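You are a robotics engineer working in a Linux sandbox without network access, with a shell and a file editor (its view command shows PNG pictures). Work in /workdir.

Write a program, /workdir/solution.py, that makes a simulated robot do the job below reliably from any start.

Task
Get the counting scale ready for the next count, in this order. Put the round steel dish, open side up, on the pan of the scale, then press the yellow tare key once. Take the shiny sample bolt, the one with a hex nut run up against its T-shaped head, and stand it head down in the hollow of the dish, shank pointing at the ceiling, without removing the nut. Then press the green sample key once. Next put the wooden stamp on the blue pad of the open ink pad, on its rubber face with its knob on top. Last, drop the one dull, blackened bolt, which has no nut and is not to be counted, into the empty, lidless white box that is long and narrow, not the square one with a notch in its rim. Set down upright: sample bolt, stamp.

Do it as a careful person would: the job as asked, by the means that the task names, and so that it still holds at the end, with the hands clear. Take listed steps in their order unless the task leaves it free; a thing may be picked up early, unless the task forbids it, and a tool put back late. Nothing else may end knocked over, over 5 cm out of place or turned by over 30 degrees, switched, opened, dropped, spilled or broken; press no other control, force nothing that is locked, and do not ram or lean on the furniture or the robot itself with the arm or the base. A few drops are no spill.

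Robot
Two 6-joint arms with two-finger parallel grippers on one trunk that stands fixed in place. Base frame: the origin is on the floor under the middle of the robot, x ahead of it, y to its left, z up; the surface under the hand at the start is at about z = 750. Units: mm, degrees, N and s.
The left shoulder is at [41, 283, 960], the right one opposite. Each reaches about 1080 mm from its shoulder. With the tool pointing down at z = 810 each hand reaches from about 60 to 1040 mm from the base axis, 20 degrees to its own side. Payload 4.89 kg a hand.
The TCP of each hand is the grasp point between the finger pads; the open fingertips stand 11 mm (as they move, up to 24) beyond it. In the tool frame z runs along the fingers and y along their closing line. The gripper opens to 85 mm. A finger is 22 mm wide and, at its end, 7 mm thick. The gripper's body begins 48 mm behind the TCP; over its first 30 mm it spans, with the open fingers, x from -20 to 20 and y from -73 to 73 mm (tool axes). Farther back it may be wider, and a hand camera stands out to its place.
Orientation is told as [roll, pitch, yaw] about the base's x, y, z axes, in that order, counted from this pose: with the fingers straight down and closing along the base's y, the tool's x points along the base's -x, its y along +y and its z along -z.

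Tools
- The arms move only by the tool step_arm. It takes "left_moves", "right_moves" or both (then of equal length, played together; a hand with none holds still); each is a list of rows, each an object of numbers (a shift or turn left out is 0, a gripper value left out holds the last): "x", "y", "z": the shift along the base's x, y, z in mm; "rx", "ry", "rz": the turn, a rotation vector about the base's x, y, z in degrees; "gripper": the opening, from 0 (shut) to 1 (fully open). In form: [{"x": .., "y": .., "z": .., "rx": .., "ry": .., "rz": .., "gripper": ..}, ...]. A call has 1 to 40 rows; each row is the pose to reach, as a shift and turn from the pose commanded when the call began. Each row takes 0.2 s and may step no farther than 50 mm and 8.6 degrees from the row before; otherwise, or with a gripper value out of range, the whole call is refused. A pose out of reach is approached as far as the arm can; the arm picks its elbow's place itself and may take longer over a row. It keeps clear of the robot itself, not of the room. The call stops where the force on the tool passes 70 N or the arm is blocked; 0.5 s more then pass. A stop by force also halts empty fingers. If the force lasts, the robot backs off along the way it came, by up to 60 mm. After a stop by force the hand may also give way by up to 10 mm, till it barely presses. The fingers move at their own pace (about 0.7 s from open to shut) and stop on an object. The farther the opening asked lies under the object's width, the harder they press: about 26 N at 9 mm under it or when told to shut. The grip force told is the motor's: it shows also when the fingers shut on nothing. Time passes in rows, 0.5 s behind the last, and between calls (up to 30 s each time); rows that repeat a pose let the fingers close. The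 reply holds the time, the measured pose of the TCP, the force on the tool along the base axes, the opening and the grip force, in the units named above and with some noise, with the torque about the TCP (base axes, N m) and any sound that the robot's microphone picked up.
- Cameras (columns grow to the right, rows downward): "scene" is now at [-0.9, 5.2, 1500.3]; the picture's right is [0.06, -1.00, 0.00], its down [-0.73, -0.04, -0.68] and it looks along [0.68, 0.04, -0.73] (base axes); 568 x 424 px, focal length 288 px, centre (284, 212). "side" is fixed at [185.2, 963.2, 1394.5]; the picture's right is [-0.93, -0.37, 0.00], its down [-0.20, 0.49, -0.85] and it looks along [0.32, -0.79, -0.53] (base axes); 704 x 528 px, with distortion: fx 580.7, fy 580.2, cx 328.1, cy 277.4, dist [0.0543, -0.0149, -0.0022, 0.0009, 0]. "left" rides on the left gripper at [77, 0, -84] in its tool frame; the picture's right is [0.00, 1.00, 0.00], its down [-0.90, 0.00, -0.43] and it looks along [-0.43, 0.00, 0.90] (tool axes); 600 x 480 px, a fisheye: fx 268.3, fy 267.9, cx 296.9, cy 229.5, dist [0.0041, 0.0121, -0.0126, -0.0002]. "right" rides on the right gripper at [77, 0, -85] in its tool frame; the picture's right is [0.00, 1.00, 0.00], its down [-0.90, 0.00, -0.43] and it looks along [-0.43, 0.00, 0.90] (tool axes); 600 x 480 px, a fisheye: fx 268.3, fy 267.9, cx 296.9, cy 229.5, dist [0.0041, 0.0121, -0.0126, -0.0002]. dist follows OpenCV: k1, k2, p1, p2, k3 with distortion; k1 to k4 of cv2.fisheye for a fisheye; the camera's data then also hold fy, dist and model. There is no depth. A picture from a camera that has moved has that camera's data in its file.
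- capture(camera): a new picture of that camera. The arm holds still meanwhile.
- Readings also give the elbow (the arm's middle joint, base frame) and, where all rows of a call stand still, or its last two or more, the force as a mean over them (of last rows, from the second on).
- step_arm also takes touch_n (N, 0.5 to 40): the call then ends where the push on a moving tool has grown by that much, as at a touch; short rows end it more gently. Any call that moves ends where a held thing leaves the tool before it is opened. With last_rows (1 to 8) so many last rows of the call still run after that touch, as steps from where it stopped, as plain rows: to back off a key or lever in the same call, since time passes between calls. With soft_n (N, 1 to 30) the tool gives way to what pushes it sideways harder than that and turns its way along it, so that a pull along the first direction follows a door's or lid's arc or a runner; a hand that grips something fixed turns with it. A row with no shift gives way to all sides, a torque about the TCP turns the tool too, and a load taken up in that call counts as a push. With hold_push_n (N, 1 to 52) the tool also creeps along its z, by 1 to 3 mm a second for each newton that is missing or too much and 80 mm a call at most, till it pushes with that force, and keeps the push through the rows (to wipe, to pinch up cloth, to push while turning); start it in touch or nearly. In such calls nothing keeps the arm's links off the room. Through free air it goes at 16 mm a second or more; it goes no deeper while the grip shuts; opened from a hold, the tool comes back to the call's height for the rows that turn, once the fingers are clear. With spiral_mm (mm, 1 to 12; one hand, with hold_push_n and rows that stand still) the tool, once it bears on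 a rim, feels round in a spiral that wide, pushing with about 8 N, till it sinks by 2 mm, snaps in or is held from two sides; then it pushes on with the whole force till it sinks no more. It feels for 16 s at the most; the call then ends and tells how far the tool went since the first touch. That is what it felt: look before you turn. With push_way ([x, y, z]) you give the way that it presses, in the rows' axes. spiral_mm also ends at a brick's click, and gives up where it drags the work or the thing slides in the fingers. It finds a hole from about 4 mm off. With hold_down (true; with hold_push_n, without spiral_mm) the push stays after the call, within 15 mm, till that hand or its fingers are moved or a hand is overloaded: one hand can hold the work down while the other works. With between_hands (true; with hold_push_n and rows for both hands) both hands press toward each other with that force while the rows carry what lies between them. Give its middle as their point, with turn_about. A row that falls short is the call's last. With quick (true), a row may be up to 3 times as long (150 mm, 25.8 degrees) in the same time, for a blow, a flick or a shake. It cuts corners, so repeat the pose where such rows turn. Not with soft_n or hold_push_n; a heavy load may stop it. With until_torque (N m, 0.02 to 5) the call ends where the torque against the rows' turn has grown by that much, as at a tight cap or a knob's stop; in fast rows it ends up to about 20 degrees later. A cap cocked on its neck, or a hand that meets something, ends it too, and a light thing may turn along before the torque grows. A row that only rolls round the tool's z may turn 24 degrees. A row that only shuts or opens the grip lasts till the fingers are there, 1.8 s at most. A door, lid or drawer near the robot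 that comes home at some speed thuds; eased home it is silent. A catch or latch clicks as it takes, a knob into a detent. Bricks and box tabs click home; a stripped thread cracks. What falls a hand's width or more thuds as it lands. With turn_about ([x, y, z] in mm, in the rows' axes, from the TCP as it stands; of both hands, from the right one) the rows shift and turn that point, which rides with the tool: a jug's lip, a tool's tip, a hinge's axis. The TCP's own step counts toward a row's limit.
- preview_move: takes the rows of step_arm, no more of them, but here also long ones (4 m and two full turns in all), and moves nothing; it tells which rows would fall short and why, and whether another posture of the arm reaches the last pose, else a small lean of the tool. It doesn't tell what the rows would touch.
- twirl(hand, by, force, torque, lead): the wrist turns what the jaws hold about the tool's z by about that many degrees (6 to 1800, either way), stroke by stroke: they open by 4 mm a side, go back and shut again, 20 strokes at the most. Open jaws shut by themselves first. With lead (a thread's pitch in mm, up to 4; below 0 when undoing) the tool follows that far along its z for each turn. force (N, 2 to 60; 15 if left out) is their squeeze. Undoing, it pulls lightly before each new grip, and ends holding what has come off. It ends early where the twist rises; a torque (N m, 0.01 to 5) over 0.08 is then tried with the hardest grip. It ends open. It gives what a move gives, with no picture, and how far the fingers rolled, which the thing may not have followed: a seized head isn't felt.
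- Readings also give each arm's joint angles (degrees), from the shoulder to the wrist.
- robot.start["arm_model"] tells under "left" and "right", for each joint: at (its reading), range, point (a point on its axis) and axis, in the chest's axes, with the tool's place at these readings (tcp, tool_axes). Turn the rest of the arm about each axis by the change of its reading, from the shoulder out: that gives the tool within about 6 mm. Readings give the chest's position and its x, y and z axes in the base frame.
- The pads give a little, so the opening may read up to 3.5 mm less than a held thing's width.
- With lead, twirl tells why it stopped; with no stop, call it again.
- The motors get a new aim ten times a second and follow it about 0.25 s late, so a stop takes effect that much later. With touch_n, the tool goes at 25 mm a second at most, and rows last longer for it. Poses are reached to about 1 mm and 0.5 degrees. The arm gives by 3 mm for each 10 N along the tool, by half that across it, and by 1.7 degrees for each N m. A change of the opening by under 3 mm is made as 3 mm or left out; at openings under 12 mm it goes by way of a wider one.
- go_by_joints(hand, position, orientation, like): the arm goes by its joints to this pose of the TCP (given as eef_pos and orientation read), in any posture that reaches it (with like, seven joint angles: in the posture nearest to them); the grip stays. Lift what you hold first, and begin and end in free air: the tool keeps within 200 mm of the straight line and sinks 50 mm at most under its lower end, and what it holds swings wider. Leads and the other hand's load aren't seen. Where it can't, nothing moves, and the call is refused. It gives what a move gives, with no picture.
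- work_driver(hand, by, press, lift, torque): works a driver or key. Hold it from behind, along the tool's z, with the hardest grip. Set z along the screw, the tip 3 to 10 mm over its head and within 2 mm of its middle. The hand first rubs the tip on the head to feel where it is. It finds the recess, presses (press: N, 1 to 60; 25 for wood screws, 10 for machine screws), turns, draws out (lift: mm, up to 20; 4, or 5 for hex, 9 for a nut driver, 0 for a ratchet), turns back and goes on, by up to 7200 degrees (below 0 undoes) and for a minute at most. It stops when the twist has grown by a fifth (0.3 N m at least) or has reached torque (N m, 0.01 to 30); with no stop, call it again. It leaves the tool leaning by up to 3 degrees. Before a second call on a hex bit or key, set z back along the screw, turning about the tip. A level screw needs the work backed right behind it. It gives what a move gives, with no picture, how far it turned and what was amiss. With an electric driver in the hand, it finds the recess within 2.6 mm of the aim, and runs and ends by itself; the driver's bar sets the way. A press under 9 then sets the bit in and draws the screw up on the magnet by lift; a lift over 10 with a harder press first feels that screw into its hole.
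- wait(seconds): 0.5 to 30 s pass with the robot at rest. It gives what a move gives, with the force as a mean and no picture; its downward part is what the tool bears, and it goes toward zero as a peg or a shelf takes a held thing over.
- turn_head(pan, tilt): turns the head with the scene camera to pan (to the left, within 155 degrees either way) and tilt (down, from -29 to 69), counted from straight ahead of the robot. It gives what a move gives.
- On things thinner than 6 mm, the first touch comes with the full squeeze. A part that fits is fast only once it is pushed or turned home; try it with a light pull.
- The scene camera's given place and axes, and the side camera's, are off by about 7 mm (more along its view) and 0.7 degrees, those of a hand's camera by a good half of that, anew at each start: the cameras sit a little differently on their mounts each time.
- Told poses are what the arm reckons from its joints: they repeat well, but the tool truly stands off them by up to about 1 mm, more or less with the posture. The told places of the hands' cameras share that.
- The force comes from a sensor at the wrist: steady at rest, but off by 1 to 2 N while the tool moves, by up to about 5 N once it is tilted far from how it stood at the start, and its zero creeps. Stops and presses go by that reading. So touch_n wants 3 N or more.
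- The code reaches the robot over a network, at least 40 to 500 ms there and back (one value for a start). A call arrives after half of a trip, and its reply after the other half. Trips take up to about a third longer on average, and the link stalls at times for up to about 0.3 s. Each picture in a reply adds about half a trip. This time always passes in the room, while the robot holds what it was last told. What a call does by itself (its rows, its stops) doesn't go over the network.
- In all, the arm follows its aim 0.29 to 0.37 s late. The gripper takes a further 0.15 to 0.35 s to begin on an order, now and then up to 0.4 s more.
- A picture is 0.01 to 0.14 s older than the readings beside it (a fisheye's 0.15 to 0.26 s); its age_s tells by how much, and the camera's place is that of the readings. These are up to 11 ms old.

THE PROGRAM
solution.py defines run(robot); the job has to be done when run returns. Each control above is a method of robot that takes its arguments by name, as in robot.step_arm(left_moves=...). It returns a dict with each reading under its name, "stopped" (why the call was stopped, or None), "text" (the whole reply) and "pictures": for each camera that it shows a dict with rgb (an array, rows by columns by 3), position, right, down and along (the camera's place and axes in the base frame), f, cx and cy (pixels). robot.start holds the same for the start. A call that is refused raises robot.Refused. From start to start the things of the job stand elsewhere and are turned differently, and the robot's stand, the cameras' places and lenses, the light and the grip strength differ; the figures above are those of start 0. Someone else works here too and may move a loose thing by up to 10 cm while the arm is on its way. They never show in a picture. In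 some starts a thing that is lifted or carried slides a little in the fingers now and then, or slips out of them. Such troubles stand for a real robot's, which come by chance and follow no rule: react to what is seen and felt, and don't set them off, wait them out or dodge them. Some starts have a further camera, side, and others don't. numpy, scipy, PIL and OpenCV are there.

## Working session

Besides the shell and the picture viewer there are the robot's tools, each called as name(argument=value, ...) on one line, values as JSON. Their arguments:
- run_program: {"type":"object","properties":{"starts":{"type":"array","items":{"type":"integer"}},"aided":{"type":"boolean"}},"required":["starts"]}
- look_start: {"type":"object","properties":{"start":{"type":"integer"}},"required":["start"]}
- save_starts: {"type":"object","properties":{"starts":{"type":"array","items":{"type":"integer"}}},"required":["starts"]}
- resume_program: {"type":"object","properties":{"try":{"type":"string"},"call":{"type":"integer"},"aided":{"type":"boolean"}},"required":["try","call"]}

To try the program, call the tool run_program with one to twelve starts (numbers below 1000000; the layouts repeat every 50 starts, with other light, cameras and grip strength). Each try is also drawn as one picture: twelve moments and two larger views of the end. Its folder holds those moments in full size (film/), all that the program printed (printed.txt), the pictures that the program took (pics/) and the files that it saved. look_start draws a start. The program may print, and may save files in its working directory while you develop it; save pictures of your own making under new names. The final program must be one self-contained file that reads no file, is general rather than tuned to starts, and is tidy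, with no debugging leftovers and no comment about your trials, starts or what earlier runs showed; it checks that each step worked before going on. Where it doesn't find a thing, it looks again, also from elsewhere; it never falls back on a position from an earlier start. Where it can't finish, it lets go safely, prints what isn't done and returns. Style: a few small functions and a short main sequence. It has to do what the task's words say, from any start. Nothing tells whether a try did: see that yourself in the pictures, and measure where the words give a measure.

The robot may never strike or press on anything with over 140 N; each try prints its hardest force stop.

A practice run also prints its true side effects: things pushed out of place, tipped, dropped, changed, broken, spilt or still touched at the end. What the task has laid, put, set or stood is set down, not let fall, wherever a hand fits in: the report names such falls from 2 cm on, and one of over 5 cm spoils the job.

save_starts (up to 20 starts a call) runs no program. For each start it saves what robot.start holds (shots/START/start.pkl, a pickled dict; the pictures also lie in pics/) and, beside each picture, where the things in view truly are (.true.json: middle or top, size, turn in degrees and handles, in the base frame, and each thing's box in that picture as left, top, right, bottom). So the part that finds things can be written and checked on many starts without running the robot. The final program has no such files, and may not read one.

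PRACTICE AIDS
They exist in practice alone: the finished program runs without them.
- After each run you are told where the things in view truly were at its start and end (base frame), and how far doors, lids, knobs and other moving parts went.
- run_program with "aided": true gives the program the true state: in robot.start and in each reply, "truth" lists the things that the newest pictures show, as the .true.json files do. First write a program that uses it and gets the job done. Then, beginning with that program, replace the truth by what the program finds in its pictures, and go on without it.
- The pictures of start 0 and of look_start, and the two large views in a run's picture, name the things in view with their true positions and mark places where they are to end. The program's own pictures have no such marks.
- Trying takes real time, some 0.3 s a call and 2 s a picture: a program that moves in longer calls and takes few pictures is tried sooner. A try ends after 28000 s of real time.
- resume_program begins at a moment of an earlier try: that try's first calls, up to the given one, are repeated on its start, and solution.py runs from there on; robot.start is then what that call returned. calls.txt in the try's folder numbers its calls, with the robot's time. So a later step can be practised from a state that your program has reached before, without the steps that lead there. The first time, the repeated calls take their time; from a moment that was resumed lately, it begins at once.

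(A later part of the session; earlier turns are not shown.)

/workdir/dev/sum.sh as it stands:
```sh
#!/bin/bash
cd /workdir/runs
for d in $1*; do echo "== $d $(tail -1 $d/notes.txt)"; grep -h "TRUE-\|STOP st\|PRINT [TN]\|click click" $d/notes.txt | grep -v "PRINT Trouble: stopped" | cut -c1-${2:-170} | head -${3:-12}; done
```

run_program(starts=[204,205,206,207,208,209,210,211,212,213,214,215], aided=true)

```text
start 204: the program ran to its end; ended at 393 s after 280 calls; force stops 0; side effects: none; picture: runs/026_start204/film.png
truly, at the start (base frame, mm): steel parts dish middle [398.0, 30.0, 771.0], turned 4.0 degrees; scale pan top [435.0, -250.0, 812.0], turned -90.0 degrees; tare key middle [321.0, -274.0, 789.0], slid to -0.0 (shut 0.0, open 2.0); sample bolt middle [520.0, 2.0, 757.0], turned 90.0 degrees; dish top [398.0, 30.0, 764.0], turned 4.0 degrees; sample key middle [321.0, -300.0, 789.0], slid to -0.0 (shut 0.0, open 2.0); rubber stamp middle [526.0, 284.0, 789.0], turned -3.0 degrees; ink pad top [372.0, 406.0, 764.0], turned 4.0 degrees; blackened t-bolt middle [424.0, 156.0, 755.0], turned -179.0 degrees; oblong lidless box middle [987.0, 226.0, 800.0], turned -139.0 degrees; shipping carton near flap middle [742.0, -190.0, 1113.0], turned to -0.0 degrees (shut 0.0, open 150.0); scale pan middle [435.0, -250.0, 808.0], turned -90.0 degrees; counting scale middle [405.0, -250.0, 777.0], turned -90.0 degrees; free end of the plastic sheet middle [754.0, 289.0, 752.0], its own corners [[609.0, 662.0, 750.0], [707.0, 83.0, 751.0], [981.0, 34.0, 750.0], [748.0, 642.0, 751.0]], 100% lying open; t-bolt middle [773.0, 328.0, 755.0], turned 70.0 degrees; hex nut middle [520.0, 19.0, 759.0], turned 90.0 degrees
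truly, at the end (base frame, mm): steel parts dish middle [432.0, -250.0, 833.0], turned 0.0 degrees; scale pan top [435.0, -250.0, 812.0], turned -90.0 degrees; tare key middle [321.0, -274.0, 789.0], slid to -0.0 (shut 0.0, open 2.0); sample bolt middle [435.0, -253.0, 854.0], turned -90.0 degrees; dish top [432.0, -250.0, 826.0], turned 0.0 degrees; sample key middle [321.0, -300.0, 789.0], slid to -0.0 (shut 0.0, open 2.0); rubber stamp middle [369.0, 406.0, 803.0], turned 4.0 degrees; ink pad top [372.0, 406.0, 764.0], turned 4.0 degrees; blackened t-bolt middle [983.0, 223.0, 758.0], turned 177.0 degrees; oblong lidless box middle [987.0, 226.0, 800.0], turned -139.0 degrees; part-filled box left dust flap middle [426.0, -789.0, 865.0], turned to 120.0 degrees (shut 0.0, open 120.0); reject bin middle [410.0, -640.0, 812.0], turned -90.0 degrees; bore gauge middle [350.0, -450.0, 778.0], turned -90.0 degrees; part-filled box lid middle [573.0, -863.0, 948.0], turned to 112.0 degrees (shut 0.0, open 112.0); ink pad middle [370.0, 442.0, 758.0], turned 4.0 degrees; power key middle [321.0, -353.0, 789.0], slid to -0.0 (shut 0.0, open 2.0)
truly, parts that move: tare key slides from 0 (shut) to 2 (open) mm: -0 at the start, -0 to 2 on the way, -0 at the end; sample key slides from 0 (shut) to 2 (open) mm: -0 at the start, -0 to 1.6 on the way, -0 at the end; shipping carton near flap turns from 0 (shut) to 150 (open) degrees: -0 at the start, -0 to -0 on the way, -0 at the end; part-filled box left dust flap turns from 0 (shut) to 120 (open) degrees: 120 at the start, 120 to 120 on the way, 120 at the end; part-filled box lid turns from 0 (shut) to 112 (open) degrees: 112 at the start, 112 to 112 on the way, 112 at the end; power key slides from 0 (shut) to 2 (open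) mm: -0 at the start, -0 to -0 on the way, -0 at the end; clear key slides from 0 (shut) to 2 (open) mm: -0 at the start, -0 to -0 on the way, -0 at the end; oblong lidless box dust flap turns from 0 (shut) to 124 (open) degrees: 124 at the start, 124 to 124 on the way, 124 at the end
All steps are done.

start 205: the program ran to its end; ended at 398 s after 295 calls; force stops 0; side effects: none; picture: runs/026_start205/film.png
truly, at the start (base frame, mm): steel parts dish middle [408.0, -59.0, 771.0], turned -39.0 degrees; scale pan top [485.0, -300.0, 812.0], turned -90.0 degrees; tare key middle [371.0, -324.0, 789.0], slid to -0.0 (shut 0.0, open 2.0); sample bolt middle [570.0, -48.0, 757.0], turned 90.0 degrees; dish top [408.0, -59.0, 764.0], turned -39.0 degrees; sample key middle [371.0, -350.0, 789.0], slid to -0.0 (shut 0.0, open 2.0); rubber stamp middle [404.0, 478.0, 789.0], turned 19.0 degrees; ink pad top [392.0, 392.0, 764.0], turned 174.0 degrees; blackened t-bolt middle [513.0, 251.0, 755.0], turned -6.0 degrees; oblong lidless box middle [1037.0, 176.0, 800.0], turned -139.0 degrees; shipping carton near flap middle [792.0, -240.0, 1113.0], turned to -0.0 degrees (shut 0.0, open 150.0); scale pan middle [485.0, -300.0, 808.0], turned -90.0 degrees; counting scale middle [455.0, -300.0, 777.0], turned -90.0 degrees; hex nut middle [570.0, -31.0, 759.0], turned 90.0 degrees; t-bolt middle [823.0, 385.0, 755.0], turned 82.0 degrees; t-bolt middle [829.0, 512.0, 764.0], turned 80.0 degrees
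truly, at the end (base frame, mm): steel parts dish middle [486.0, -301.0, 833.0], turned -39.0 degrees; scale pan top [485.0, -300.0, 812.0], turned -90.0 degrees; tare key middle [371.0, -324.0, 789.0], slid to -0.0 (shut 0.0, open 2.0); sample bolt middle [488.0, -304.0, 854.0], turned -90.0 degrees; dish top [486.0, -301.0, 826.0], turned -39.0 degrees; sample key middle [371.0, -350.0, 789.0], slid to -0.0 (shut 0.0, open 2.0); rubber stamp middle [392.0, 393.0, 803.0], turned -4.0 degrees; ink pad top [392.0, 392.0, 764.0], turned 174.0 degrees; blackened t-bolt middle [1041.0, 174.0, 758.0], turned -7.0 degrees; oblong lidless box middle [1037.0, 176.0, 800.0], turned -139.0 degrees; bore gauge middle [400.0, -500.0, 778.0], turned -90.0 degrees; reject bin middle [460.0, -690.0, 812.0], turned -90.0 degrees; power key middle [371.0, -403.0, 789.0], slid to -0.0 (shut 0.0, open 2.0); part-filled box left dust flap middle [476.0, -839.0, 865.0], turned to 120.0 degrees (shut 0.0, open 120.0); clear key middle [371.0, -377.0, 789.0], slid to -0.0 (shut 0.0, open 2.0); hex nut middle [488.0, -304.0, 837.0], turned -90.0 degrees
truly, parts that move: tare key slides from 0 (shut) to 2 (open) mm: -0 at the start, -0 to 2 on the way, -0 at the end; sample key slides from 0 (shut) to 2 (open) mm: -0 at the start, -0 to 1.5 on the way, -0 at the end; shipping carton near flap turns from 0 (shut) to 150 (open) degrees: -0 at the start, -0 to -0 on the way, -0 at the end; power key slides from 0 (shut) to 2 (open) mm: -0 at the start, -0 to -0 on the way, -0 at the end; part-filled box left dust flap turns from 0 (shut) to 120 (open) degrees: 120 at the start, 120 to 120 on the way, 120 at the end; clear key slides from 0 (shut) to 2 (open) mm: -0 at the start, -0 to -0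 on the way, -0 at the end; oblong lidless box dust flap turns from 0 (shut) to 124 (open) degrees: 124 at the start, 124 to 124 on the way, 124 at the end; notched box dust flap turns from 0 (shut) to 205 (open) degrees: 205 at the start, 205 to 205 on the way, 205 at the end
All steps are done.

start 206: the program ran to its end; ended at 505 s after 338 calls; force stops 0; side effects: none; picture: runs/026_start206/film.png
truly, at the start (base frame, mm): steel parts dish middle [360.0, 99.0, 771.0], turned 176.0 degrees; scale pan top [435.0, -200.0, 812.0], turned -90.0 degrees; tare key middle [321.0, -224.0, 789.0], slid to -0.0 (shut 0.0, open 2.0); sample bolt middle [520.0, 52.0, 757.0], turned 90.0 degrees; dish top [360.0, 99.0, 764.0], turned 176.0 degrees; sample key middle [321.0, -250.0, 789.0], slid to -0.0 (shut 0.0, open 2.0); rubber stamp middle [504.0, 243.0, 789.0], turned -57.0 degrees; ink pad top [346.0, 355.0, 764.0], turned -35.0 degrees; blackened t-bolt middle [563.0, 393.0, 755.0], turned 89.0 degrees; oblong lidless box middle [987.0, 276.0, 800.0], turned -139.0 degrees; shipping carton near flap middle [742.0, -140.0, 1113.0], turned to -0.0 degrees (shut 0.0, open 150.0); scale pan middle [435.0, -200.0, 808.0], turned -90.0 degrees; shipping carton right flap middle [858.0, -274.0, 1119.0], turned to -0.0 degrees (shut 0.0, open 150.0); counting scale middle [405.0, -200.0, 777.0], turned -90.0 degrees; shipping carton left flap middle [915.0, -99.0, 1119.0], turned to -0.0 degrees (shut 0.0, open 150.0); shipping carton middle [887.0, -186.0, 933.0], turned -108.0 degrees
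truly, at the end (base frame, mm): steel parts dish middle [438.0, -199.0, 833.0], turned 179.0 degrees; scale pan top [436.0, -200.0, 812.0], turned -90.0 degrees; tare key middle [321.0, -224.0, 789.0], slid to -0.0 (shut 0.0, open 2.0); sample bolt middle [437.0, -195.0, 854.0], turned -90.0 degrees; dish top [438.0, -199.0, 826.0], turned 179.0 degrees; sample key middle [321.0, -250.0, 789.0], slid to -0.0 (shut 0.0, open 2.0); rubber stamp middle [345.0, 357.0, 803.0], turned -32.0 degrees; ink pad top [346.0, 355.0, 764.0], turned -35.0 degrees; blackened t-bolt middle [998.0, 274.0, 758.0], turned -2.0 degrees; oblong lidless box middle [987.0, 276.0, 800.0], turned -139.0 degrees; part-filled box left dust flap middle [426.0, -739.0, 865.0], turned to 120.0 degrees (shut 0.0, open 120.0); part-filled box lid middle [574.0, -812.0, 948.0], turned to 112.0 degrees (shut 0.0, open 112.0); reject bin middle [410.0, -590.0, 812.0], turned -90.0 degrees; bore gauge middle [350.0, -400.0, 778.0], turned -90.0 degrees; ink pad middle [367.0, 385.0, 758.0], turned -35.0 degrees; part-filled box right dust flap middle [434.0, -900.0, 866.0], turned to 115.0 degrees (shut 0.0, open 115.0)
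truly, parts that move: tare key slides from 0 (shut) to 2 (open) mm: -0 at the start, -0 to 1.6 on the way, -0 at the end; sample key slides from 0 (shut) to 2 (open) mm: -0 at the start, -0 to 1.3 on the way, -0 at the end; shipping carton near flap turns from 0 (shut) to 150 (open) degrees: -0 at the start, -0 to -0 on the way, -0 at the end; shipping carton right flap turns from 0 (shut) to 150 (open) degrees: -0 at the start, -0 to -0 on the way, -0 at the end; shipping carton left flap turns from 0 (shut) to 150 (open) degrees: -0 at the start, -0 to -0 on the way, -0 at the end; clear key slides from 0 (shut) to 2 (open) mm: -0 at the start, -0 to -0 on the way, -0 at the end; power key slides from 0 (shut) to 2 (open) mm: -0 at the start, -0 to -0 on the way, -0 at the end; part-filled box left dust flap turns from 0 (shut) to 120 (open) degrees: 120 at the start, 120 to 120 on the way, 120 at the end
All steps are done.

start 207: the program ran to its end; ended at 495 s after 378 calls; force stops 0; side effects: none; picture: runs/026_start207/film.png
truly, at the start (base frame, mm): steel parts dish middle [378.0, 151.0, 771.0], turned -12.0 degrees; scale pan top [435.0, -200.0, 812.0], turned -90.0 degrees; tare key middle [321.0, -224.0, 789.0], slid to -0.0 (shut 0.0, open 2.0); sample bolt middle [520.0, 52.0, 757.0], turned 90.0 degrees; dish top [378.0, 151.0, 764.0], turned -12.0 degrees; sample key middle [321.0, -250.0, 789.0], slid to -0.0 (shut 0.0, open 2.0); rubber stamp middle [518.0, 532.0, 789.0], turned -93.0 degrees; ink pad top [410.0, 427.0, 764.0], turned 119.0 degrees; blackened t-bolt middle [554.0, 276.0, 755.0], turned 150.0 degrees; oblong lidless box middle [987.0, 276.0, 800.0], turned -139.0 degrees; shipping carton near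 flap middle [742.0, -140.0, 1113.0], turned to -0.0 degrees (shut 0.0, open 150.0); scale pan middle [435.0, -200.0, 808.0], turned -90.0 degrees; counting scale middle [405.0, -200.0, 777.0], turned -90.0 degrees; hex nut middle [520.0, 69.0, 759.0], turned 90.0 degrees; ink pad middle [378.0, 410.0, 758.0], turned 119.0 degrees; free end of the plastic sheet middle [754.0, 339.0, 752.0], its own corners [[609.0, 712.0, 750.0], [707.0, 133.0, 751.0], [981.0, 85.0, 750.0], [748.0, 693.0, 751.0]], 100% lying open
truly, at the end (base frame, mm): steel parts dish middle [436.0, -201.0, 833.0], turned -10.0 degrees; scale pan top [436.0, -200.0, 812.0], turned -90.0 degrees; tare key middle [321.0, -224.0, 789.0], slid to -0.0 (shut 0.0, open 2.0); sample bolt middle [439.0, -200.0, 854.0], turned -91.0 degrees; dish top [436.0, -201.0, 826.0], turned -10.0 degrees; sample key middle [321.0, -250.0, 789.0], slid to -0.0 (shut 0.0, open 2.0); rubber stamp middle [410.0, 429.0, 803.0], turned 116.0 degrees; ink pad top [410.0, 427.0, 764.0], turned 119.0 degrees; blackened t-bolt middle [988.0, 277.0, 758.0], turned -174.0 degrees; oblong lidless box middle [987.0, 276.0, 800.0], turned -139.0 degrees; part-filled box left dust flap middle [426.0, -739.0, 865.0], turned to 120.0 degrees (shut 0.0, open 120.0); part-filled box lid middle [574.0, -812.0, 948.0], turned to 112.0 degrees (shut 0.0, open 112.0); reject bin middle [410.0, -590.0, 812.0], turned -90.0 degrees; bore gauge middle [350.0, -400.0, 778.0], turned -90.0 degrees; ink pad middle [378.0, 410.0, 758.0], turned 119.0 degrees; part-filled box right dust flap middle [434.0, -900.0, 866.0], turned to 115.0 degrees (shut 0.0, open 115.0)
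truly, parts that move: tare key slides from 0 (shut) to 2 (open) mm: -0 at the start, -0 to 1.5 on the way, -0 at the end; sample key slides from 0 (shut) to 2 (open) mm: -0 at the start, -0 to 1.4 on the way, -0 at the end; shipping carton near flap turns from 0 (shut) to 150 (open) degrees: -0 at the start, -0 to -0 on the way, -0 at the end; part-filled box left dust flap turns from 0 (shut) to 120 (open) degrees: 120 at the start, 120 to 120 on the way, 120 at the end; part-filled box lid turns from 0 (shut) to 112 (open) degrees: 112 at the start, 112 to 112 on the way, 112 at the end; part-filled box right dust flap turns from 0 (shut) to 115 (open) degrees: 115 at the start, 115 to 115 on the way, 115 at the end; power key slides from 0 (shut) to 2 (open) mm: -0 at the start, -0 to -0 on the way, -0 at the end; clear key slides from 0 (shut) to 2 (open) mm: -0 at the start, -0 to -0 on the way, -0 at the end
All steps are done.

start 208: the program ran to its end; ended at 519 s after 288 calls; force stops 0; side effects: none; picture: runs/026_start208/film.png
truly, at the start (base frame, mm): steel parts dish middle [343.0, -29.0, 771.0], turned -93.0 degrees; scale pan top [435.0, -250.0, 812.0], turned -90.0 degrees; tare key middle [321.0, -274.0, 789.0], slid to -0.0 (shut 0.0, open 2.0); sample bolt middle [520.0, 2.0, 757.0], turned 90.0 degrees; dish top [343.0, -29.0, 764.0], turned -93.0 degrees; sample key middle [321.0, -300.0, 789.0], slid to -0.0 (shut 0.0, open 2.0); rubber stamp middle [490.0, 437.0, 789.0], turned 94.0 degrees; ink pad top [375.0, 289.0, 764.0], turned -165.0 degrees; blackened t-bolt middle [565.0, 95.0, 755.0], turned 100.0 degrees; oblong lidless box middle [987.0, 226.0, 800.0], turned -139.0 degrees; shipping carton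 near flap middle [742.0, -190.0, 1113.0], turned to -0.0 degrees (shut 0.0, open 150.0); scale pan middle [435.0, -250.0, 808.0], turned -90.0 degrees; counting scale middle [405.0, -250.0, 777.0], turned -90.0 degrees; shipping carton right flap middle [858.0, -324.0, 1119.0], turned to -0.0 degrees (shut 0.0, open 150.0); shipping carton left flap middle [915.0, -149.0, 1119.0], turned to -0.0 degrees (shut 0.0, open 150.0); ink pad middle [384.0, 254.0, 758.0], turned -165.0 degrees
truly, at the end (base frame, mm): steel parts dish middle [435.0, -249.0, 833.0], turned -92.0 degrees; scale pan top [436.0, -250.0, 812.0], turned -90.0 degrees; tare key middle [321.0, -274.0, 789.0], slid to -0.0 (shut 0.0, open 2.0); sample bolt middle [436.0, -251.0, 854.0], turned -90.0 degrees; dish top [435.0, -249.0, 826.0], turned -92.0 degrees; sample key middle [321.0, -300.0, 789.0], slid to -0.0 (shut 0.0, open 2.0); rubber stamp middle [377.0, 289.0, 803.0], turned -165.0 degrees; ink pad top [375.0, 289.0, 764.0], turned -165.0 degrees; blackened t-bolt middle [988.0, 225.0, 758.0], turned 177.0 degrees; oblong lidless box middle [987.0, 226.0, 800.0], turned -139.0 degrees; part-filled box left dust flap middle [426.0, -789.0, 865.0], turned to 120.0 degrees (shut 0.0, open 120.0); reject bin middle [410.0, -640.0, 812.0], turned -90.0 degrees; bore gauge middle [350.0, -450.0, 778.0], turned -90.0 degrees; part-filled box lid middle [574.0, -862.0, 948.0], turned to 112.0 degrees (shut 0.0, open 112.0); power key middle [321.0, -353.0, 789.0], slid to -0.0 (shut 0.0, open 2.0); hex nut middle [436.0, -251.0, 837.0], turned -90.0 degrees
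truly, parts that move: tare key slides from 0 (shut) to 2 (open) mm: -0 at the start, -0 to 2 on the way, -0 at the end; sample key slides from 0 (shut) to 2 (open) mm: -0 at the start, -0 to 1.5 on the way, -0 at the end; shipping carton near flap turns from 0 (shut) to 150 (open) degrees: -0 at the start, -0 to -0 on the way, -0 at the end; shipping carton right flap turns from 0 (shut) to 150 (open) degrees: -0 at the start, -0 to -0 on the way, -0 at the end; shipping carton left flap turns from 0 (shut) to 150 (open) degrees: -0 at the start, -0 to -0 on the way, -0 at the end; clear key slides from 0 (shut) to 2 (open) mm: -0 at the start, -0 to -0 on the way, -0 at the end; power key slides from 0 (shut) to 2 (open) mm: -0 at the start, -0 to -0 on the way, -0 at the end; part-filled box left dust flap turns from 0 (shut) to 120 (open) degrees: 120 at the start, 120 to 120 on the way, 120 at the end
All steps are done.

start 209: the program ran to its end; ended at 383 s after 280 calls; force stops 0; side effects: none; picture: runs/026_start209/film.png
truly, at the start (base frame, mm): steel parts dish middle [371.0, 54.0, 771.0], turned 135.0 degrees; scale pan top [435.0, -200.0, 812.0], turned -90.0 degrees; tare key middle [321.0, -224.0, 789.0], slid to -0.0 (shut 0.0, open 2.0); sample bolt middle [520.0, 52.0, 757.0], turned 90.0 degrees; dish top [371.0, 54.0, 764.0], turned 135.0 degrees; sample key middle [321.0, -250.0, 789.0], slid to -0.0 (shut 0.0, open 2.0); rubber stamp middle [522.0, 466.0, 789.0], turned 39.0 degrees; ink pad top [378.0, 361.0, 764.0], turned 88.0 degrees; blackened t-bolt middle [462.0, 220.0, 755.0], turned -96.0 degrees; oblong lidless box middle [987.0, 276.0, 800.0], turned -139.0 degrees; shipping carton near flap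 middle [742.0, -140.0, 1113.0], turned to -0.0 degrees (shut 0.0, open 150.0); scale pan middle [435.0, -200.0, 808.0], turned -90.0 degrees; free end of the plastic sheet middle [754.0, 339.0, 752.0], its own corners [[609.0, 712.0, 750.0], [707.0, 133.0, 751.0], [981.0, 85.0, 750.0], [748.0, 693.0, 751.0]], 100% lying open; t-bolt middle [773.0, 378.0, 755.0], turned 70.0 degrees; counting scale middle [405.0, -200.0, 777.0], turned -90.0 degrees; ink pad middle [342.0, 363.0, 758.0], turned 88.0 degrees
truly, at the end (base frame, mm): steel parts dish middle [433.0, -199.0, 833.0], turned 134.0 degrees; scale pan top [435.0, -200.0, 812.0], turned -90.0 degrees; tare key middle [321.0, -224.0, 789.0], slid to -0.0 (shut 0.0, open 2.0); sample bolt middle [431.0, -195.0, 854.0], turned -90.0 degrees; dish top [433.0, -199.0, 826.0], turned 134.0 degrees; sample key middle [321.0, -250.0, 789.0], slid to -0.0 (shut 0.0, open 2.0); rubber stamp middle [378.0, 359.0, 803.0], turned 89.0 degrees; ink pad top [378.0, 361.0, 764.0], turned 87.0 degrees; blackened t-bolt middle [985.0, 275.0, 758.0], turned 178.0 degrees; oblong lidless box middle [987.0, 276.0, 800.0], turned -139.0 degrees; part-filled box left dust flap middle [426.0, -739.0, 865.0], turned to 120.0 degrees (shut 0.0, open 120.0); part-filled box lid middle [574.0, -812.0, 948.0], turned to 112.0 degrees (shut 0.0, open 112.0); reject bin middle [410.0, -590.0, 812.0], turned -90.0 degrees; bore gauge middle [350.0, -400.0, 778.0], turned -90.0 degrees; part-filled box right dust flap middle [434.0, -900.0, 866.0], turned to 115.0 degrees (shut 0.0, open 115.0); ink pad middle [342.0, 363.0, 758.0], turned 87.0 degrees
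truly, parts that move: tare key slides from 0 (shut) to 2 (open) mm: -0 at the start, -0 to 2 on the way, -0 at the end; sample key slides from 0 (shut) to 2 (open) mm: -0 at the start, -0 to 1.6 on the way, -0 at the end; shipping carton near flap turns from 0 (shut) to 150 (open) degrees: -0 at the start, -0 to -0 on the way, -0 at the end; part-filled box left dust flap turns from 0 (shut) to 120 (open) degrees: 120 at the start, 120 to 120 on the way, 120 at the end; part-filled box lid turns from 0 (shut) to 112 (open) degrees: 112 at the start, 112 to 112 on the way, 112 at the end; part-filled box right dust flap turns from 0 (shut) to 115 (open) degrees: 115 at the start, 115 to 115 on the way, 115 at the end; power key slides from 0 (shut) to 2 (open) mm: -0 at the start, -0 to -0 on the way, -0 at the end; clear key slides from 0 (shut) to 2 (open) mm: -0 at the start, -0 to -0 on the way, -0 at the end
All steps are done.

start 210: the program ran to its end; ended at 485 s after 302 calls; force stops 0; side effects: none; picture: runs/026_start210/film.png
truly, at the start (base frame, mm): steel parts dish middle [359.0, 8.0, 771.0], turned -89.0 degrees; scale pan top [435.0, -250.0, 812.0], turned -90.0 degrees; tare key middle [321.0, -274.0, 789.0], slid to -0.0 (shut 0.0, open 2.0); sample bolt middle [520.0, 2.0, 757.0], turned 90.0 degrees; dish top [359.0, 8.0, 764.0], turned -89.0 degrees; sample key middle [321.0, -300.0, 789.0], slid to -0.0 (shut 0.0, open 2.0); rubber stamp middle [401.0, 393.0, 789.0], turned 75.0 degrees; ink pad top [395.0, 186.0, 764.0], turned 87.0 degrees; blackened t-bolt middle [487.0, 335.0, 755.0], turned -27.0 degrees; oblong lidless box middle [987.0, 226.0, 800.0], turned -139.0 degrees; shipping carton near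 flap middle [742.0, -190.0, 1113.0], turned to -0.0 degrees (shut 0.0, open 150.0); scale pan middle [435.0, -250.0, 808.0], turned -90.0 degrees; shipping carton right flap middle [858.0, -324.0, 1119.0], turned to -0.0 degrees (shut 0.0, open 150.0); free end of the plastic sheet middle [754.0, 289.0, 752.0], its own corners [[609.0, 662.0, 750.0], [707.0, 83.0, 751.0], [981.0, 35.0, 750.0], [748.0, 643.0, 751.0]], 100% lying open; t-bolt middle [773.0, 328.0, 755.0], turned 70.0 degrees; shipping carton left flap middle [915.0, -149.0, 1119.0], turned to -0.0 degrees (shut 0.0, open 150.0)
truly, at the end (base frame, mm): steel parts dish middle [435.0, -249.0, 833.0], turned -89.0 degrees; scale pan top [436.0, -250.0, 812.0], turned -90.0 degrees; tare key middle [321.0, -274.0, 789.0], slid to -0.0 (shut 0.0, open 2.0); sample bolt middle [438.0, -249.0, 854.0], turned -90.0 degrees; dish top [435.0, -249.0, 826.0], turned -89.0 degrees; sample key middle [321.0, -300.0, 789.0], slid to -0.0 (shut 0.0, open 2.0); rubber stamp middle [394.0, 183.0, 803.0], turned 86.0 degrees; ink pad top [395.0, 186.0, 764.0], turned 87.0 degrees; blackened t-bolt middle [991.0, 225.0, 758.0], turned -3.0 degrees; oblong lidless box middle [987.0, 226.0, 800.0], turned -139.0 degrees; part-filled box left dust flap middle [426.0, -789.0, 865.0], turned to 120.0 degrees (shut 0.0, open 120.0); reject bin middle [410.0, -640.0, 812.0], turned -90.0 degrees; bore gauge middle [350.0, -450.0, 778.0], turned -90.0 degrees; part-filled box lid middle [574.0, -862.0, 948.0], turned to 112.0 degrees (shut 0.0, open 112.0); power key middle [321.0, -353.0, 789.0], slid to -0.0 (shut 0.0, open 2.0); clear key middle [321.0, -327.0, 789.0], slid to -0.0 (shut 0.0, open 2.0)
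truly, parts that move: tare key slides from 0 (shut) to 2 (open) mm: -0 at the start, -0 to 1.6 on the way, -0 at the end; sample key slides from 0 (shut) to 2 (open) mm: -0 at the start, -0 to 1.4 on the way, -0 at the end; shipping carton near flap turns from 0 (shut) to 150 (open) degrees: -0 at the start, -0 to -0 on the way, -0 at the end; shipping carton right flap turns from 0 (shut) to 150 (open) degrees: -0 at the start, -0 to -0 on the way, -0 at the end; shipping carton left flap turns from 0 (shut) to 150 (open) degrees: -0 at the start, -0 to -0 on the way, -0 at the end; part-filled box left dust flap turns from 0 (shut) to 120 (open) degrees: 120 at the start, 120 to 120 on the way, 120 at the end; part-filled box lid turns from 0 (shut) to 112 (open) degrees: 112 at the start, 112 to 112 on the way, 112 at the end; power key slides from 0 (shut) to 2 (open) mm: -0 at the start, -0 to -0 on the way, -0 at the end
All steps are done.

start 211: the program ran to its end; ended at 750 s after 422 calls; force stops 0; side effects: none; picture: runs/026_start211/film.png
truly, at the start (base frame, mm): steel parts dish middle [376.0, 92.0, 771.0], turned 100.0 degrees; scale pan top [435.0, -300.0, 812.0], turned -90.0 degrees; tare key middle [321.0, -324.0, 789.0], slid to -0.0 (shut 0.0, open 2.0); sample bolt middle [520.0, -48.0, 757.0], turned 90.0 degrees; dish top [376.0, 92.0, 764.0], turned 100.0 degrees; sample key middle [321.0, -350.0, 789.0], slid to -0.0 (shut 0.0, open 2.0); rubber stamp middle [562.0, 348.0, 789.0], turned 98.0 degrees; ink pad top [387.0, 482.0, 764.0], turned 170.0 degrees; blackened t-bolt middle [324.0, 240.0, 755.0], turned -11.0 degrees; oblong lidless box middle [987.0, 176.0, 800.0], turned -139.0 degrees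; shipping carton near flap middle [742.0, -240.0, 1113.0], turned to -0.0 degrees (shut 0.0, open 150.0); t-bolt middle [773.0, 278.0, 755.0], turned 70.0 degrees; free end of the plastic sheet middle [754.0, 239.0, 752.0], its own corners [[609.0, 612.0, 750.0], [707.0, 33.0, 751.0], [981.0, -16.0, 750.0], [748.0, 592.0, 751.0]], 100% lying open; t-bolt middle [773.0, 385.0, 755.0], turned 82.0 degrees; t-bolt middle [798.0, 325.0, 755.0], turned -72.0 degrees; scale pan middle [435.0, -300.0, 808.0], turned -90.0 degrees
truly, at the end (base frame, mm): steel parts dish middle [438.0, -300.0, 833.0], turned 103.0 degrees; scale pan top [435.0, -300.0, 812.0], turned -90.0 degrees; tare key middle [321.0, -324.0, 789.0], slid to -0.0 (shut 0.0, open 2.0); sample bolt middle [439.0, -304.0, 854.0], turned -90.0 degrees; dish top [438.0, -300.0, 826.0], turned 103.0 degrees; sample key middle [321.0, -350.0, 789.0], slid to -0.0 (shut 0.0, open 2.0); rubber stamp middle [384.0, 482.0, 803.0], turned -10.0 degrees; ink pad top [386.0, 482.0, 764.0], turned 170.0 degrees; blackened t-bolt middle [992.0, 171.0, 758.0], turned -9.0 degrees; oblong lidless box middle [987.0, 176.0, 800.0], turned -139.0 degrees; reject bin middle [410.0, -690.0, 812.0], turned -90.0 degrees; bore gauge middle [350.0, -500.0, 778.0], turned -90.0 degrees; part-filled box left dust flap middle [426.0, -839.0, 865.0], turned to 120.0 degrees (shut 0.0, open 120.0); hex nut middle [439.0, -304.0, 837.0], turned -90.0 degrees; power key middle [321.0, -403.0, 789.0], slid to -0.0 (shut 0.0, open 2.0); ink pad middle [380.0, 446.0, 758.0], turned 170.0 degrees
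truly, parts that move: tare key slides from 0 (shut) to 2 (open) mm: -0 at the start, -0 to 1.6 on the way, -0 at the end; sample key slides from 0 (shut) to 2 (open) mm: -0 at the start, -0 to 2 on the way, -0 at the end; shipping carton near flap turns from 0 (shut) to 150 (open) degrees: -0 at the start, -0 to -0 on the way, -0 at the end; part-filled box left dust flap turns from 0 (shut) to 120 (open) degrees: 120 at the start, 120 to 120 on the way, 120 at the end; power key slides from 0 (shut) to 2 (open) mm: -0 at the start, -0 to -0 on the way, -0 at the end; clear key slides from 0 (shut) to 2 (open) mm: -0 at the start, -0 to -0 on the way, -0 at the end; oblong lidless box dust flap turns from 0 (shut) to 124 (open) degrees: 124 at the start, 124 to 124 on the way, 124 at the end; shipping carton left flap turns from 0 (shut) to 150 (open) degrees: -0 at the start, -0 to -0 on the way, -0 at the end
Trouble: stopped in row 11 (left hand): the held thing left the tool; the commanded pose is now the measured one
Trouble: stopped in row 15 (left hand): the held thing left the tool; the commanded pose is now the measured one
All steps are done.

start 212: the program ran to its end; ended at 440 s after 302 calls; force stops 0; side effects: none; picture: runs/026_start212/film.png
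truly, at the start (base frame, mm): steel parts dish middle [358.0, 40.0, 771.0], turned 2.0 degrees; scale pan top [435.0, -250.0, 812.0], turned -90.0 degrees; tare key middle [321.0, -274.0, 789.0], slid to -0.0 (shut 0.0, open 2.0); sample bolt middle [520.0, 2.0, 757.0], turned 90.0 degrees; dish top [358.0, 40.0, 764.0], turned 2.0 degrees; sample key middle [321.0, -300.0, 789.0], slid to -0.0 (shut 0.0, open 2.0); rubber stamp middle [511.0, 237.0, 789.0], turned 17.0 degrees; ink pad top [328.0, 193.0, 764.0], turned -71.0 degrees; blackened t-bolt middle [442.0, 377.0, 755.0], turned 77.0 degrees; oblong lidless box middle [987.0, 226.0, 800.0], turned -139.0 degrees; shipping carton near flap middle [742.0, -190.0, 1113.0], turned to -0.0 degrees (shut 0.0, open 150.0); scale pan middle [435.0, -250.0, 808.0], turned -90.0 degrees; counting scale middle [405.0, -250.0, 777.0], turned -90.0 degrees; shipping carton right flap middle [858.0, -324.0, 1119.0], turned to -0.0 degrees (shut 0.0, open 150.0); clear key middle [321.0, -327.0, 789.0], slid to -0.0 (shut 0.0, open 2.0); ink pad middle [362.0, 205.0, 758.0], turned -71.0 degrees
truly, at the end (base frame, mm): steel parts dish middle [435.0, -250.0, 833.0], turned 18.0 degrees; scale pan top [435.0, -250.0, 812.0], turned -90.0 degrees; tare key middle [321.0, -274.0, 789.0], slid to -0.0 (shut 0.0, open 2.0); sample bolt middle [436.0, -251.0, 854.0], turned -90.0 degrees; dish top [435.0, -250.0, 826.0], turned 18.0 degrees; sample key middle [321.0, -300.0, 789.0], slid to -0.0 (shut 0.0, open 2.0); rubber stamp middle [329.0, 194.0, 803.0], turned -71.0 degrees; ink pad top [328.0, 193.0, 764.0], turned -71.0 degrees; blackened t-bolt middle [990.0, 221.0, 758.0], turned -5.0 degrees; oblong lidless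 box middle [987.0, 226.0, 800.0], turned -139.0 degrees; part-filled box left dust flap middle [426.0, -789.0, 865.0], turned to 120.0 degrees (shut 0.0, open 120.0); reject bin middle [410.0, -640.0, 812.0], turned -90.0 degrees; bore gauge middle [350.0, -450.0, 778.0], turned -90.0 degrees; part-filled box lid middle [573.0, -863.0, 948.0], turned to 112.0 degrees (shut 0.0, open 112.0); power key middle [321.0, -353.0, 789.0], slid to -0.0 (shut 0.0, open 2.0); hex nut middle [436.0, -251.0, 837.0], turned -90.0 degrees
truly, parts that move: tare key slides from 0 (shut) to 2 (open) mm: -0 at the start, -0 to 1.4 on the way, -0 at the end; sample key slides from 0 (shut) to 2 (open) mm: -0 at the start, -0 to 1.8 on the way, -0 at the end; shipping carton near flap turns from 0 (shut) to 150 (open) degrees: -0 at the start, -0 to -0 on the way, -0 at the end; shipping carton right flap turns from 0 (shut) to 150 (open) degrees: -0 at the start, -0 to -0 on the way, -0 at the end; clear key slides from 0 (shut) to 2 (open) mm: -0 at the start, -0 to -0 on the way, -0 at the end; power key slides from 0 (shut) to 2 (open) mm: -0 at the start, -0 to -0 on the way, -0 at the end; part-filled box left dust flap turns from 0 (shut) to 120 (open) degrees: 120 at the start, 120 to 120 on the way, 120 at the end; part-filled box lid turns from 0 (shut) to 112 (open) degrees: 112 at the start, 112 to 112 on the way, 112 at the end
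All steps are done.

start 213: the program ran to its end; ended at 427 s after 327 calls; force stops 0; side effects: none; picture: runs/026_start213/film.png
truly, at the start (base frame, mm): steel parts dish middle [340.0, 59.0, 771.0], turned -90.0 degrees; scale pan top [435.0, -200.0, 812.0], turned -90.0 degrees; tare key middle [321.0, -224.0, 789.0], slid to -0.0 (shut 0.0, open 2.0); sample bolt middle [520.0, 52.0, 757.0], turned 90.0 degrees; dish top [340.0, 59.0, 764.0], turned -90.0 degrees; sample key middle [321.0, -250.0, 789.0], slid to -0.0 (shut 0.0, open 2.0); rubber stamp middle [385.0, 486.0, 789.0], turned -3.0 degrees; ink pad top [363.0, 220.0, 764.0], turned -61.0 degrees; blackened t-bolt middle [518.0, 164.0, 755.0], turned 88.0 degrees; oblong lidless box middle [987.0, 276.0, 800.0], turned -139.0 degrees; shipping carton near flap middle [742.0, -140.0, 1113.0], turned to -0.0 degrees (shut 0.0, open 150.0); scale pan middle [435.0, -200.0, 808.0], turned -90.0 degrees; shipping carton right flap middle [858.0, -274.0, 1119.0], turned to -0.0 degrees (shut 0.0, open 150.0); counting scale middle [405.0, -200.0, 777.0], turned -90.0 degrees; shipping carton left flap middle [915.0, -99.0, 1119.0], turned to -0.0 degrees (shut 0.0, open 150.0); clear key middle [321.0, -277.0, 789.0], slid to -0.0 (shut 0.0, open 2.0)
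truly, at the end (base frame, mm): steel parts dish middle [433.0, -200.0, 833.0], turned -48.0 degrees; scale pan top [435.0, -200.0, 812.0], turned -90.0 degrees; tare key middle [321.0, -224.0, 789.0], slid to -0.0 (shut 0.0, open 2.0); sample bolt middle [434.0, -199.0, 854.0], turned -90.0 degrees; dish top [433.0, -200.0, 826.0], turned -48.0 degrees; sample key middle [321.0, -250.0, 789.0], slid to -0.0 (shut 0.0, open 2.0); rubber stamp middle [363.0, 223.0, 803.0], turned -61.0 degrees; ink pad top [363.0, 220.0, 764.0], turned -61.0 degrees; blackened t-bolt middle [995.0, 274.0, 758.0], turned 0.0 degrees; oblong lidless box middle [988.0, 276.0, 800.0], turned -139.0 degrees; part-filled box left dust flap middle [426.0, -739.0, 865.0], turned to 120.0 degrees (shut 0.0, open 120.0); part-filled box lid middle [573.0, -813.0, 948.0], turned to 112.0 degrees (shut 0.0, open 112.0); reject bin middle [410.0, -590.0, 812.0], turned -90.0 degrees; bore gauge middle [350.0, -400.0, 778.0], turned -90.0 degrees; part-filled box right dust flap middle [434.0, -900.0, 866.0], turned to 115.0 degrees (shut 0.0, open 115.0); part-filled box middle [430.0, -820.0, 802.0], turned -87.0 degrees
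truly, parts that move: tare key slides from 0 (shut) to 2 (open) mm: -0 at the start, -0 to 2 on the way, -0 at the end; sample key slides from 0 (shut) to 2 (open) mm: -0 at the start, -0 to 1.3 on the way, -0 at the end; shipping carton near flap turns from 0 (shut) to 150 (open) degrees: -0 at the start, -0 to -0 on the way, -0 at the end; shipping carton right flap turns from 0 (shut) to 150 (open) degrees: -0 at the start, -0 to -0 on the way, -0 at the end; shipping carton left flap turns from 0 (shut) to 150 (open) degrees: -0 at the start, -0 to -0 on the way, -0 at the end; clear key slides from 0 (shut) to 2 (open) mm: -0 at the start, -0 to -0 on the way, -0 at the end; power key slides from 0 (shut) to 2 (open) mm: -0 at the start, -0 to -0 on the way, -0 at the end; part-filled box left dust flap turns from 0 (shut) to 120 (open) degrees: 120 at the start, 120 to 120 on the way, 120 at the end
Trouble: stopped in row 8 (left hand): the held thing left the tool; the commanded pose is now the measured one
All steps are done.

start 214: the program ran to its end; ended at 521 s after 303 calls; force stops 0; side effects: none; picture: runs/026_start214/film.png
truly, at the start (base frame, mm): steel parts dish middle [440.0, -46.0, 771.0], turned 179.0 degrees; scale pan top [485.0, -300.0, 812.0], turned -90.0 degrees; tare key middle [371.0, -324.0, 789.0], slid to -0.0 (shut 0.0, open 2.0); sample bolt middle [570.0, -48.0, 757.0], turned 90.0 degrees; dish top [440.0, -46.0, 764.0], turned 179.0 degrees; sample key middle [371.0, -350.0, 789.0], slid to -0.0 (shut 0.0, open 2.0); rubber stamp middle [407.0, 117.0, 789.0], turned -117.0 degrees; ink pad top [371.0, 288.0, 764.0], turned -72.0 degrees; blackened t-bolt middle [622.0, 318.0, 755.0],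 turned -89.0 degrees; oblong lidless box middle [1037.0, 176.0, 800.0], turned -139.0 degrees; shipping carton near flap middle [792.0, -240.0, 1113.0], turned to -0.0 degrees (shut 0.0, open 150.0); scale pan middle [485.0, -300.0, 808.0], turned -90.0 degrees; counting scale middle [455.0, -300.0, 777.0], turned -90.0 degrees; shipping carton right flap middle [908.0, -374.0, 1119.0], turned to -0.0 degrees (shut 0.0, open 150.0); clear key middle [371.0, -377.0, 789.0], slid to -0.0 (shut 0.0, open 2.0); power key middle [371.0, -403.0, 789.0], slid to -0.0 (shut 0.0, open 2.0)
truly, at the end (base frame, mm): steel parts dish middle [487.0, -299.0, 833.0], turned -165.0 degrees; scale pan top [485.0, -300.0, 812.0], turned -90.0 degrees; tare key middle [371.0, -324.0, 789.0], slid to -0.0 (shut 0.0, open 2.0); sample bolt middle [486.0, -296.0, 854.0], turned -90.0 degrees; dish top [487.0, -299.0, 826.0], turned -165.0 degrees; sample key middle [371.0, -350.0, 789.0], slid to -0.0 (shut 0.0, open 2.0); rubber stamp middle [371.0, 292.0, 803.0], turned 108.0 degrees; ink pad top [371.0, 288.0, 764.0], turned -72.0 degrees; blackened t-bolt middle [1047.0, 175.0, 758.0], turned -6.0 degrees; oblong lidless box middle [1037.0, 176.0, 800.0], turned -139.0 degrees; bore gauge middle [400.0, -500.0, 778.0], turned -90.0 degrees; reject bin middle [460.0, -690.0, 812.0], turned -90.0 degrees; power key middle [371.0, -403.0, 789.0], slid to -0.0 (shut 0.0, open 2.0); part-filled box left dust flap middle [476.0, -839.0, 865.0], turned to 120.0 degrees (shut 0.0, open 120.0); clear key middle [371.0, -377.0, 789.0], slid to -0.0 (shut 0.0, open 2.0); hex nut middle [486.0, -296.0, 837.0], turned -90.0 degrees
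truly, parts that move: tare key slides from 0 (shut) to 2 (open) mm: -0 at the start, -0 to 1.9 on the way, -0 at the end; sample key slides from 0 (shut) to 2 (open) mm: -0 at the start, -0 to 1.6 on the way, -0 at the end; shipping carton near flap turns from 0 (shut) to 150 (open) degrees: -0 at the start, -0 to -0 on the way, -0 at the end; shipping carton right flap turns from 0 (shut) to 150 (open) degrees: -0 at the start, -0 to -0 on the way, -0 at the end; clear key slides from 0 (shut) to 2 (open) mm: -0 at the start, -0 to -0 on the way, -0 at the end; power key slides from 0 (shut) to 2 (open) mm: -0 at the start, -0 to -0 on the way, -0 at the end; part-filled box left dust flap turns from 0 (shut) to 120 (open) degrees: 120 at the start, 120 to 120 on the way, 120 at the end; oblong lidless box dust flap turns from 0 (shut) to 124 (open) degrees: 124 at the start, 124 to 124 on the way, 124 at the end
All steps are done.

start 215: the program ran to its end; ended at 460 s after 286 calls; force stops 0; side effects: none; picture: runs/026_start215/film.png
truly, at the start (base frame, mm): steel parts dish middle [377.0, 114.0, 771.0], turned -53.0 degrees; scale pan top [435.0, -200.0, 812.0], turned -90.0 degrees; tare key middle [321.0, -224.0, 789.0], slid to -0.0 (shut 0.0, open 2.0); sample bolt middle [520.0, 52.0, 757.0], turned 90.0 degrees; dish top [377.0, 114.0, 764.0], turned -53.0 degrees; sample key middle [321.0, -250.0, 789.0], slid to -0.0 (shut 0.0, open 2.0); rubber stamp middle [511.0, 570.0, 789.0], turned 102.0 degrees; ink pad top [401.0, 331.0, 764.0], turned 72.0 degrees; blackened t-bolt middle [520.0, 299.0, 755.0], turned -68.0 degrees; oblong lidless box middle [987.0, 276.0, 800.0], turned -139.0 degrees; shipping carton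 near flap middle [742.0, -140.0, 1113.0], turned to -0.0 degrees (shut 0.0, open 150.0); shipping carton right flap middle [858.0, -274.0, 1119.0], turned to -0.0 degrees (shut 0.0, open 150.0); scale pan middle [435.0, -200.0, 808.0], turned -90.0 degrees; shipping carton left flap middle [915.0, -99.0, 1119.0], turned to -0.0 degrees (shut 0.0, open 150.0); ink pad middle [367.0, 342.0, 758.0], turned 72.0 degrees; counting scale middle [405.0, -200.0, 777.0], turned -90.0 degrees
truly, at the end (base frame, mm): steel parts dish middle [436.0, -199.0, 833.0], turned -51.0 degrees; scale pan top [436.0, -200.0, 812.0], turned -90.0 degrees; tare key middle [321.0, -224.0, 789.0], slid to -0.0 (shut 0.0, open 2.0); sample bolt middle [438.0, -196.0, 854.0], turned -91.0 degrees; dish top [436.0, -199.0, 826.0], turned -51.0 degrees; sample key middle [321.0, -250.0, 789.0], slid to -0.0 (shut 0.0, open 2.0); rubber stamp middle [401.0, 330.0, 803.0], turned -107.0 degrees; ink pad top [401.0, 331.0, 764.0], turned 72.0 degrees; blackened t-bolt middle [985.0, 275.0, 782.0], turned -124.0 degrees; oblong lidless box middle [987.0, 276.0, 800.0], turned -139.0 degrees; part-filled box left dust flap middle [426.0, -739.0, 865.0], turned to 120.0 degrees (shut 0.0, open 120.0); part-filled box lid middle [574.0, -812.0, 948.0], turned to 112.0 degrees (shut 0.0, open 112.0); reject bin middle [410.0, -590.0, 812.0], turned -90.0 degrees; bore gauge middle [350.0, -400.0, 778.0], turned -90.0 degrees; part-filled box right dust flap middle [434.0, -900.0, 866.0], turned to 115.0 degrees (shut 0.0, open 115.0); t-bolt middle [429.0, -792.0, 768.0], turned -177.0 degrees
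truly, parts that move: tare key slides from 0 (shut) to 2 (open) mm: -0 at the start, -0 to 1.8 on the way, -0 at the end; sample key slides from 0 (shut) to 2 (open) mm: -0 at the start, -0 to 1.6 on the way, -0 at the end; shipping carton near flap turns from 0 (shut) to 150 (open) degrees: -0 at the start, -0 to -0 on the way, -0 at the end; shipping carton right flap turns from 0 (shut) to 150 (open) degrees: -0 at the start, -0 to -0 on the way, -0 at the end; shipping carton left flap turns from 0 (shut) to 150 (open) degrees: -0 at the start, -0 to -0 on the way, -0 at the end; clear key slides from 0 (shut) to 2 (open) mm: -0 at the start, -0 to -0 on the way, -0 at the end; power key slides from 0 (shut) to 2 (open) mm: -0 at the start, -0 to -0 on the way, -0 at the end; part-filled box left dust flap turns from 0 (shut) to 120 (open) degrees: 120 at the start, 120 to 120 on the way, 120 at the end
All steps are done.
```

```bash
cd /workdir/dev; ./sum.sh 026 160; for s in 206 207; do echo "-- $s"; grep "find\|hover\|PREVIEW" ../runs/026_start$s/notes.txt | cut -c1-110; done; tail -8 ../runs/026_start215/notes.txt | cut -c1-170
```

```text
== 026_start204   392 cpu 41
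  104 TRUE-MOVED steel parts dish [398.  30. 771.] 4.0 -> [395.  29. 771.] 1.0 tilt 1 hand [398.1, 101.6, 793.2]
== 026_start205   398 cpu 43
== 026_start206   505 cpu 50
  110 TRUE-MOVED steel parts dish [360.  99. 771.] 176.0 -> [364.  98. 772.] 180.0 tilt 1 hand [359.9, 169.6, 792.2]
  210 TRUE-SLID sample bolt [1.9 0.3 1.1] at [ 437. -195.  854.] tilt 0 w 10.0
== 026_start207   495 cpu 58
  101 TRUE-MOVED steel parts dish [378. 151. 771.] -12.0 -> [378. 148. 771.] -11.0 tilt 0 hand [378.3, 220.4, 792.2]
  472 TRUE-SLID blackened t-bolt [ 0.7  0.1 -2.1] at [944. 273. 934.] tilt 23 w 10.0
== 026_start208   519 cpu 41
== 026_start209   383 cpu 41
== 026_start210   485 cpu 41
  219 TRUE-SLID sample bolt [-2.1  0.7  1.2] at [ 436. -249.  928.] tilt 4 w 9.9
== 026_start211   749 cpu 76
  134 TRUE-MOVED steel parts dish [376.  92. 771.] 100.0 -> [379.  89. 772.] 103.0 tilt 1 hand [376.0, 161.9, 792.7]
  366 TRUE-SLID rubber stamp [-68.4  53.8  56.9] at [481. 501. 769.] tilt 101 w 0.0
  366 STOP stopped in row 11 (left hand): the held thing left the tool; the commanded pose is now the measured one [] [402.4, 467.8, 856.1] 0.0
  512 TRUE-SLID rubber stamp [ -9.4 -44.6  38.1] at [440. 217. 789.] tilt 2 w 0.0
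  512 STOP stopped in row 15 (left hand): the held thing left the tool; the commanded pose is now the measured one [] [430.6, 261.6, 856.8] 0.0
  514 TRUE-SLID rubber stamp [-0.1  2.  -0.1] at [440. 219. 789.] tilt 0 w 0.0
== 026_start212   440 cpu 40
== 026_start213   427 cpu 45
  101 TRUE-MOVED steel parts dish [340.  59. 771.] -90.0 -> [337.  59. 772.] -92.0 tilt 1 hand [389.3, 109.3, 793.1]
  270 TRUE-SLID rubber stamp [31.2 62.4 38.5] at [384. 407. 789.] tilt 0 w 0.0
  270 STOP stopped in row 8 (left hand): the held thing left the tool; the commanded pose is now the measured one [] [371.9, 337.1, 856.7] 0.0
  403 TRUE-SLID blackened t-bolt [-1.7  1.1 -0.1] at [947. 273. 933.] tilt 25 w 9.9
== 026_start214   521 cpu 43
== 026_start215   460 cpu 37
-- 206
   84 find stamp err [0.2 1.3] a0 z750 s1.39 pic 2
   94 find dish err [-0.1  1.4] a0 z750 s1.52 pic 4
  103 hover dish err [-0.1 -2.2] a0 z750 s0.71 spin -0 pic 5
  134 find dish err [-0.1  1.2] a0 z812 s1.45 pic 7
  174 find sample bolt err [0.7 1.3] a1 z750 s1.03 pic 12
  187 hover sample bolt err [0.2 2.3] a1 z750 s1.12 spin -89 pic 13
  203 hover dish err [-1.5  3.4] a0 z812 s0.89 spin -90 pic 14
  270 find ink pad err [0.3 1.6] a0 z750 s1.78 pic 22
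  282 find stamp err [0.2 1.3] a1 z750 s1.39 pic 24
  295 hover stamp err [-0.8  1.3] a-2 z750 s1.31 spin -56 pic 26
  309 hover ink pad err [-1.5  2.8] a0 z750 s1.00 spin -35 pic 27
  328 find ink pad err [0.3 1. ] a0 z750 s1.39 pic 29
  338 find stamp err [0.2 1.1] a0 z764 s1.44 pic 31
  354 find long white box err [-1.   0.9] a0 z750 s1.25 pic 33
  443 find blackened bolt err [-0.9 -1.3] a1 z750 s1.09 pic 46
  453 hover blackened bolt err [ 0.1 -1.8] a-1 z750 s1.07 spin -90 pic 47
  478 hover long white box err [ 0.2 -0.3] a0 z750 s1.00 spin -0 pic 48
  494 find long white box err [-1.   0.9] a0 z750 s1.25 pic 50
-- 207
   77 find stamp err [1.3 0. ] a0 z750 s1.41 pic 2
   87 find dish err [ 0.7 -0.6] a-0 z750 s1.45 pic 4
   94 hover dish err [ 0.7 -3.5] a-0 z750 s0.88 spin -0 pic 5
  123 find dish err [1.4 0.2] a-0 z812 s1.28 pic 7
  159 find sample bolt err [ 0.1 -0.5] a-1 z750 s1.09 pic 12
  170 hover sample bolt err [ 0.6 -0. ] a-1 z750 s1.12 spin -91 pic 13
  184 hover dish err [3.5 0.9] a-0 z812 s0.99 spin -89 pic 14
  245 find ink pad err [1.4 0.1] a0 z750 s1.77 pic 22
  257 find stamp err [1.3 0.1] a0 z750 s1.41 pic 24
  269 hover stamp err [-0.2  0.1] a3 z750 s1.30 spin 87 pic 26
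  284 hover ink pad err [0.2 2.5] a0 z750 s1.05 spin -61 pic 27
  302 find ink pad err [1.5 0.7] a0 z750 s1.40 pic 29
  312 find stamp err [1.  0.3] a0 z764 s1.46 pic 31
  324 find long white box err [ 1.1 -3.3] a0 z750 s1.28 pic 33
  446 find blackened bolt err [2.2 0.4] a-1 z750 s0.99 pic 53
  456 hover blackened bolt err [ 3.7 -2.6] a1 z750 s1.02 spin -31 pic 54
  472 hover long white box err [ 1.1 -2.1] a0 z750 s1.05 spin -0 pic 55
  485 find long white box err [ 1.1 -3.3] a0 z750 s1.27 pic 57
  419 feel left False [ 0.7 -0.1 -0. ] 
  421 took blackened bolt 9.9
  432 hover long white box err [-1.1 -1.1] a0 z750 s1.04 spin -1 pic 38
  438 feel left False [ 0.3  0.1 -0.3] 
  448 find long white box err [-2.3  0.1] a0 z750 s1.26 pic 40
  452 reject_is_in_box [([20.0, -0.0], 1.29), ([-62.0, -12.0], 0.8), ([-93.0, 24.0], 0.62), ([-64.0, 88.0], 0.7)]
  452 PRINT All steps are done.
  460 cpu 37
```

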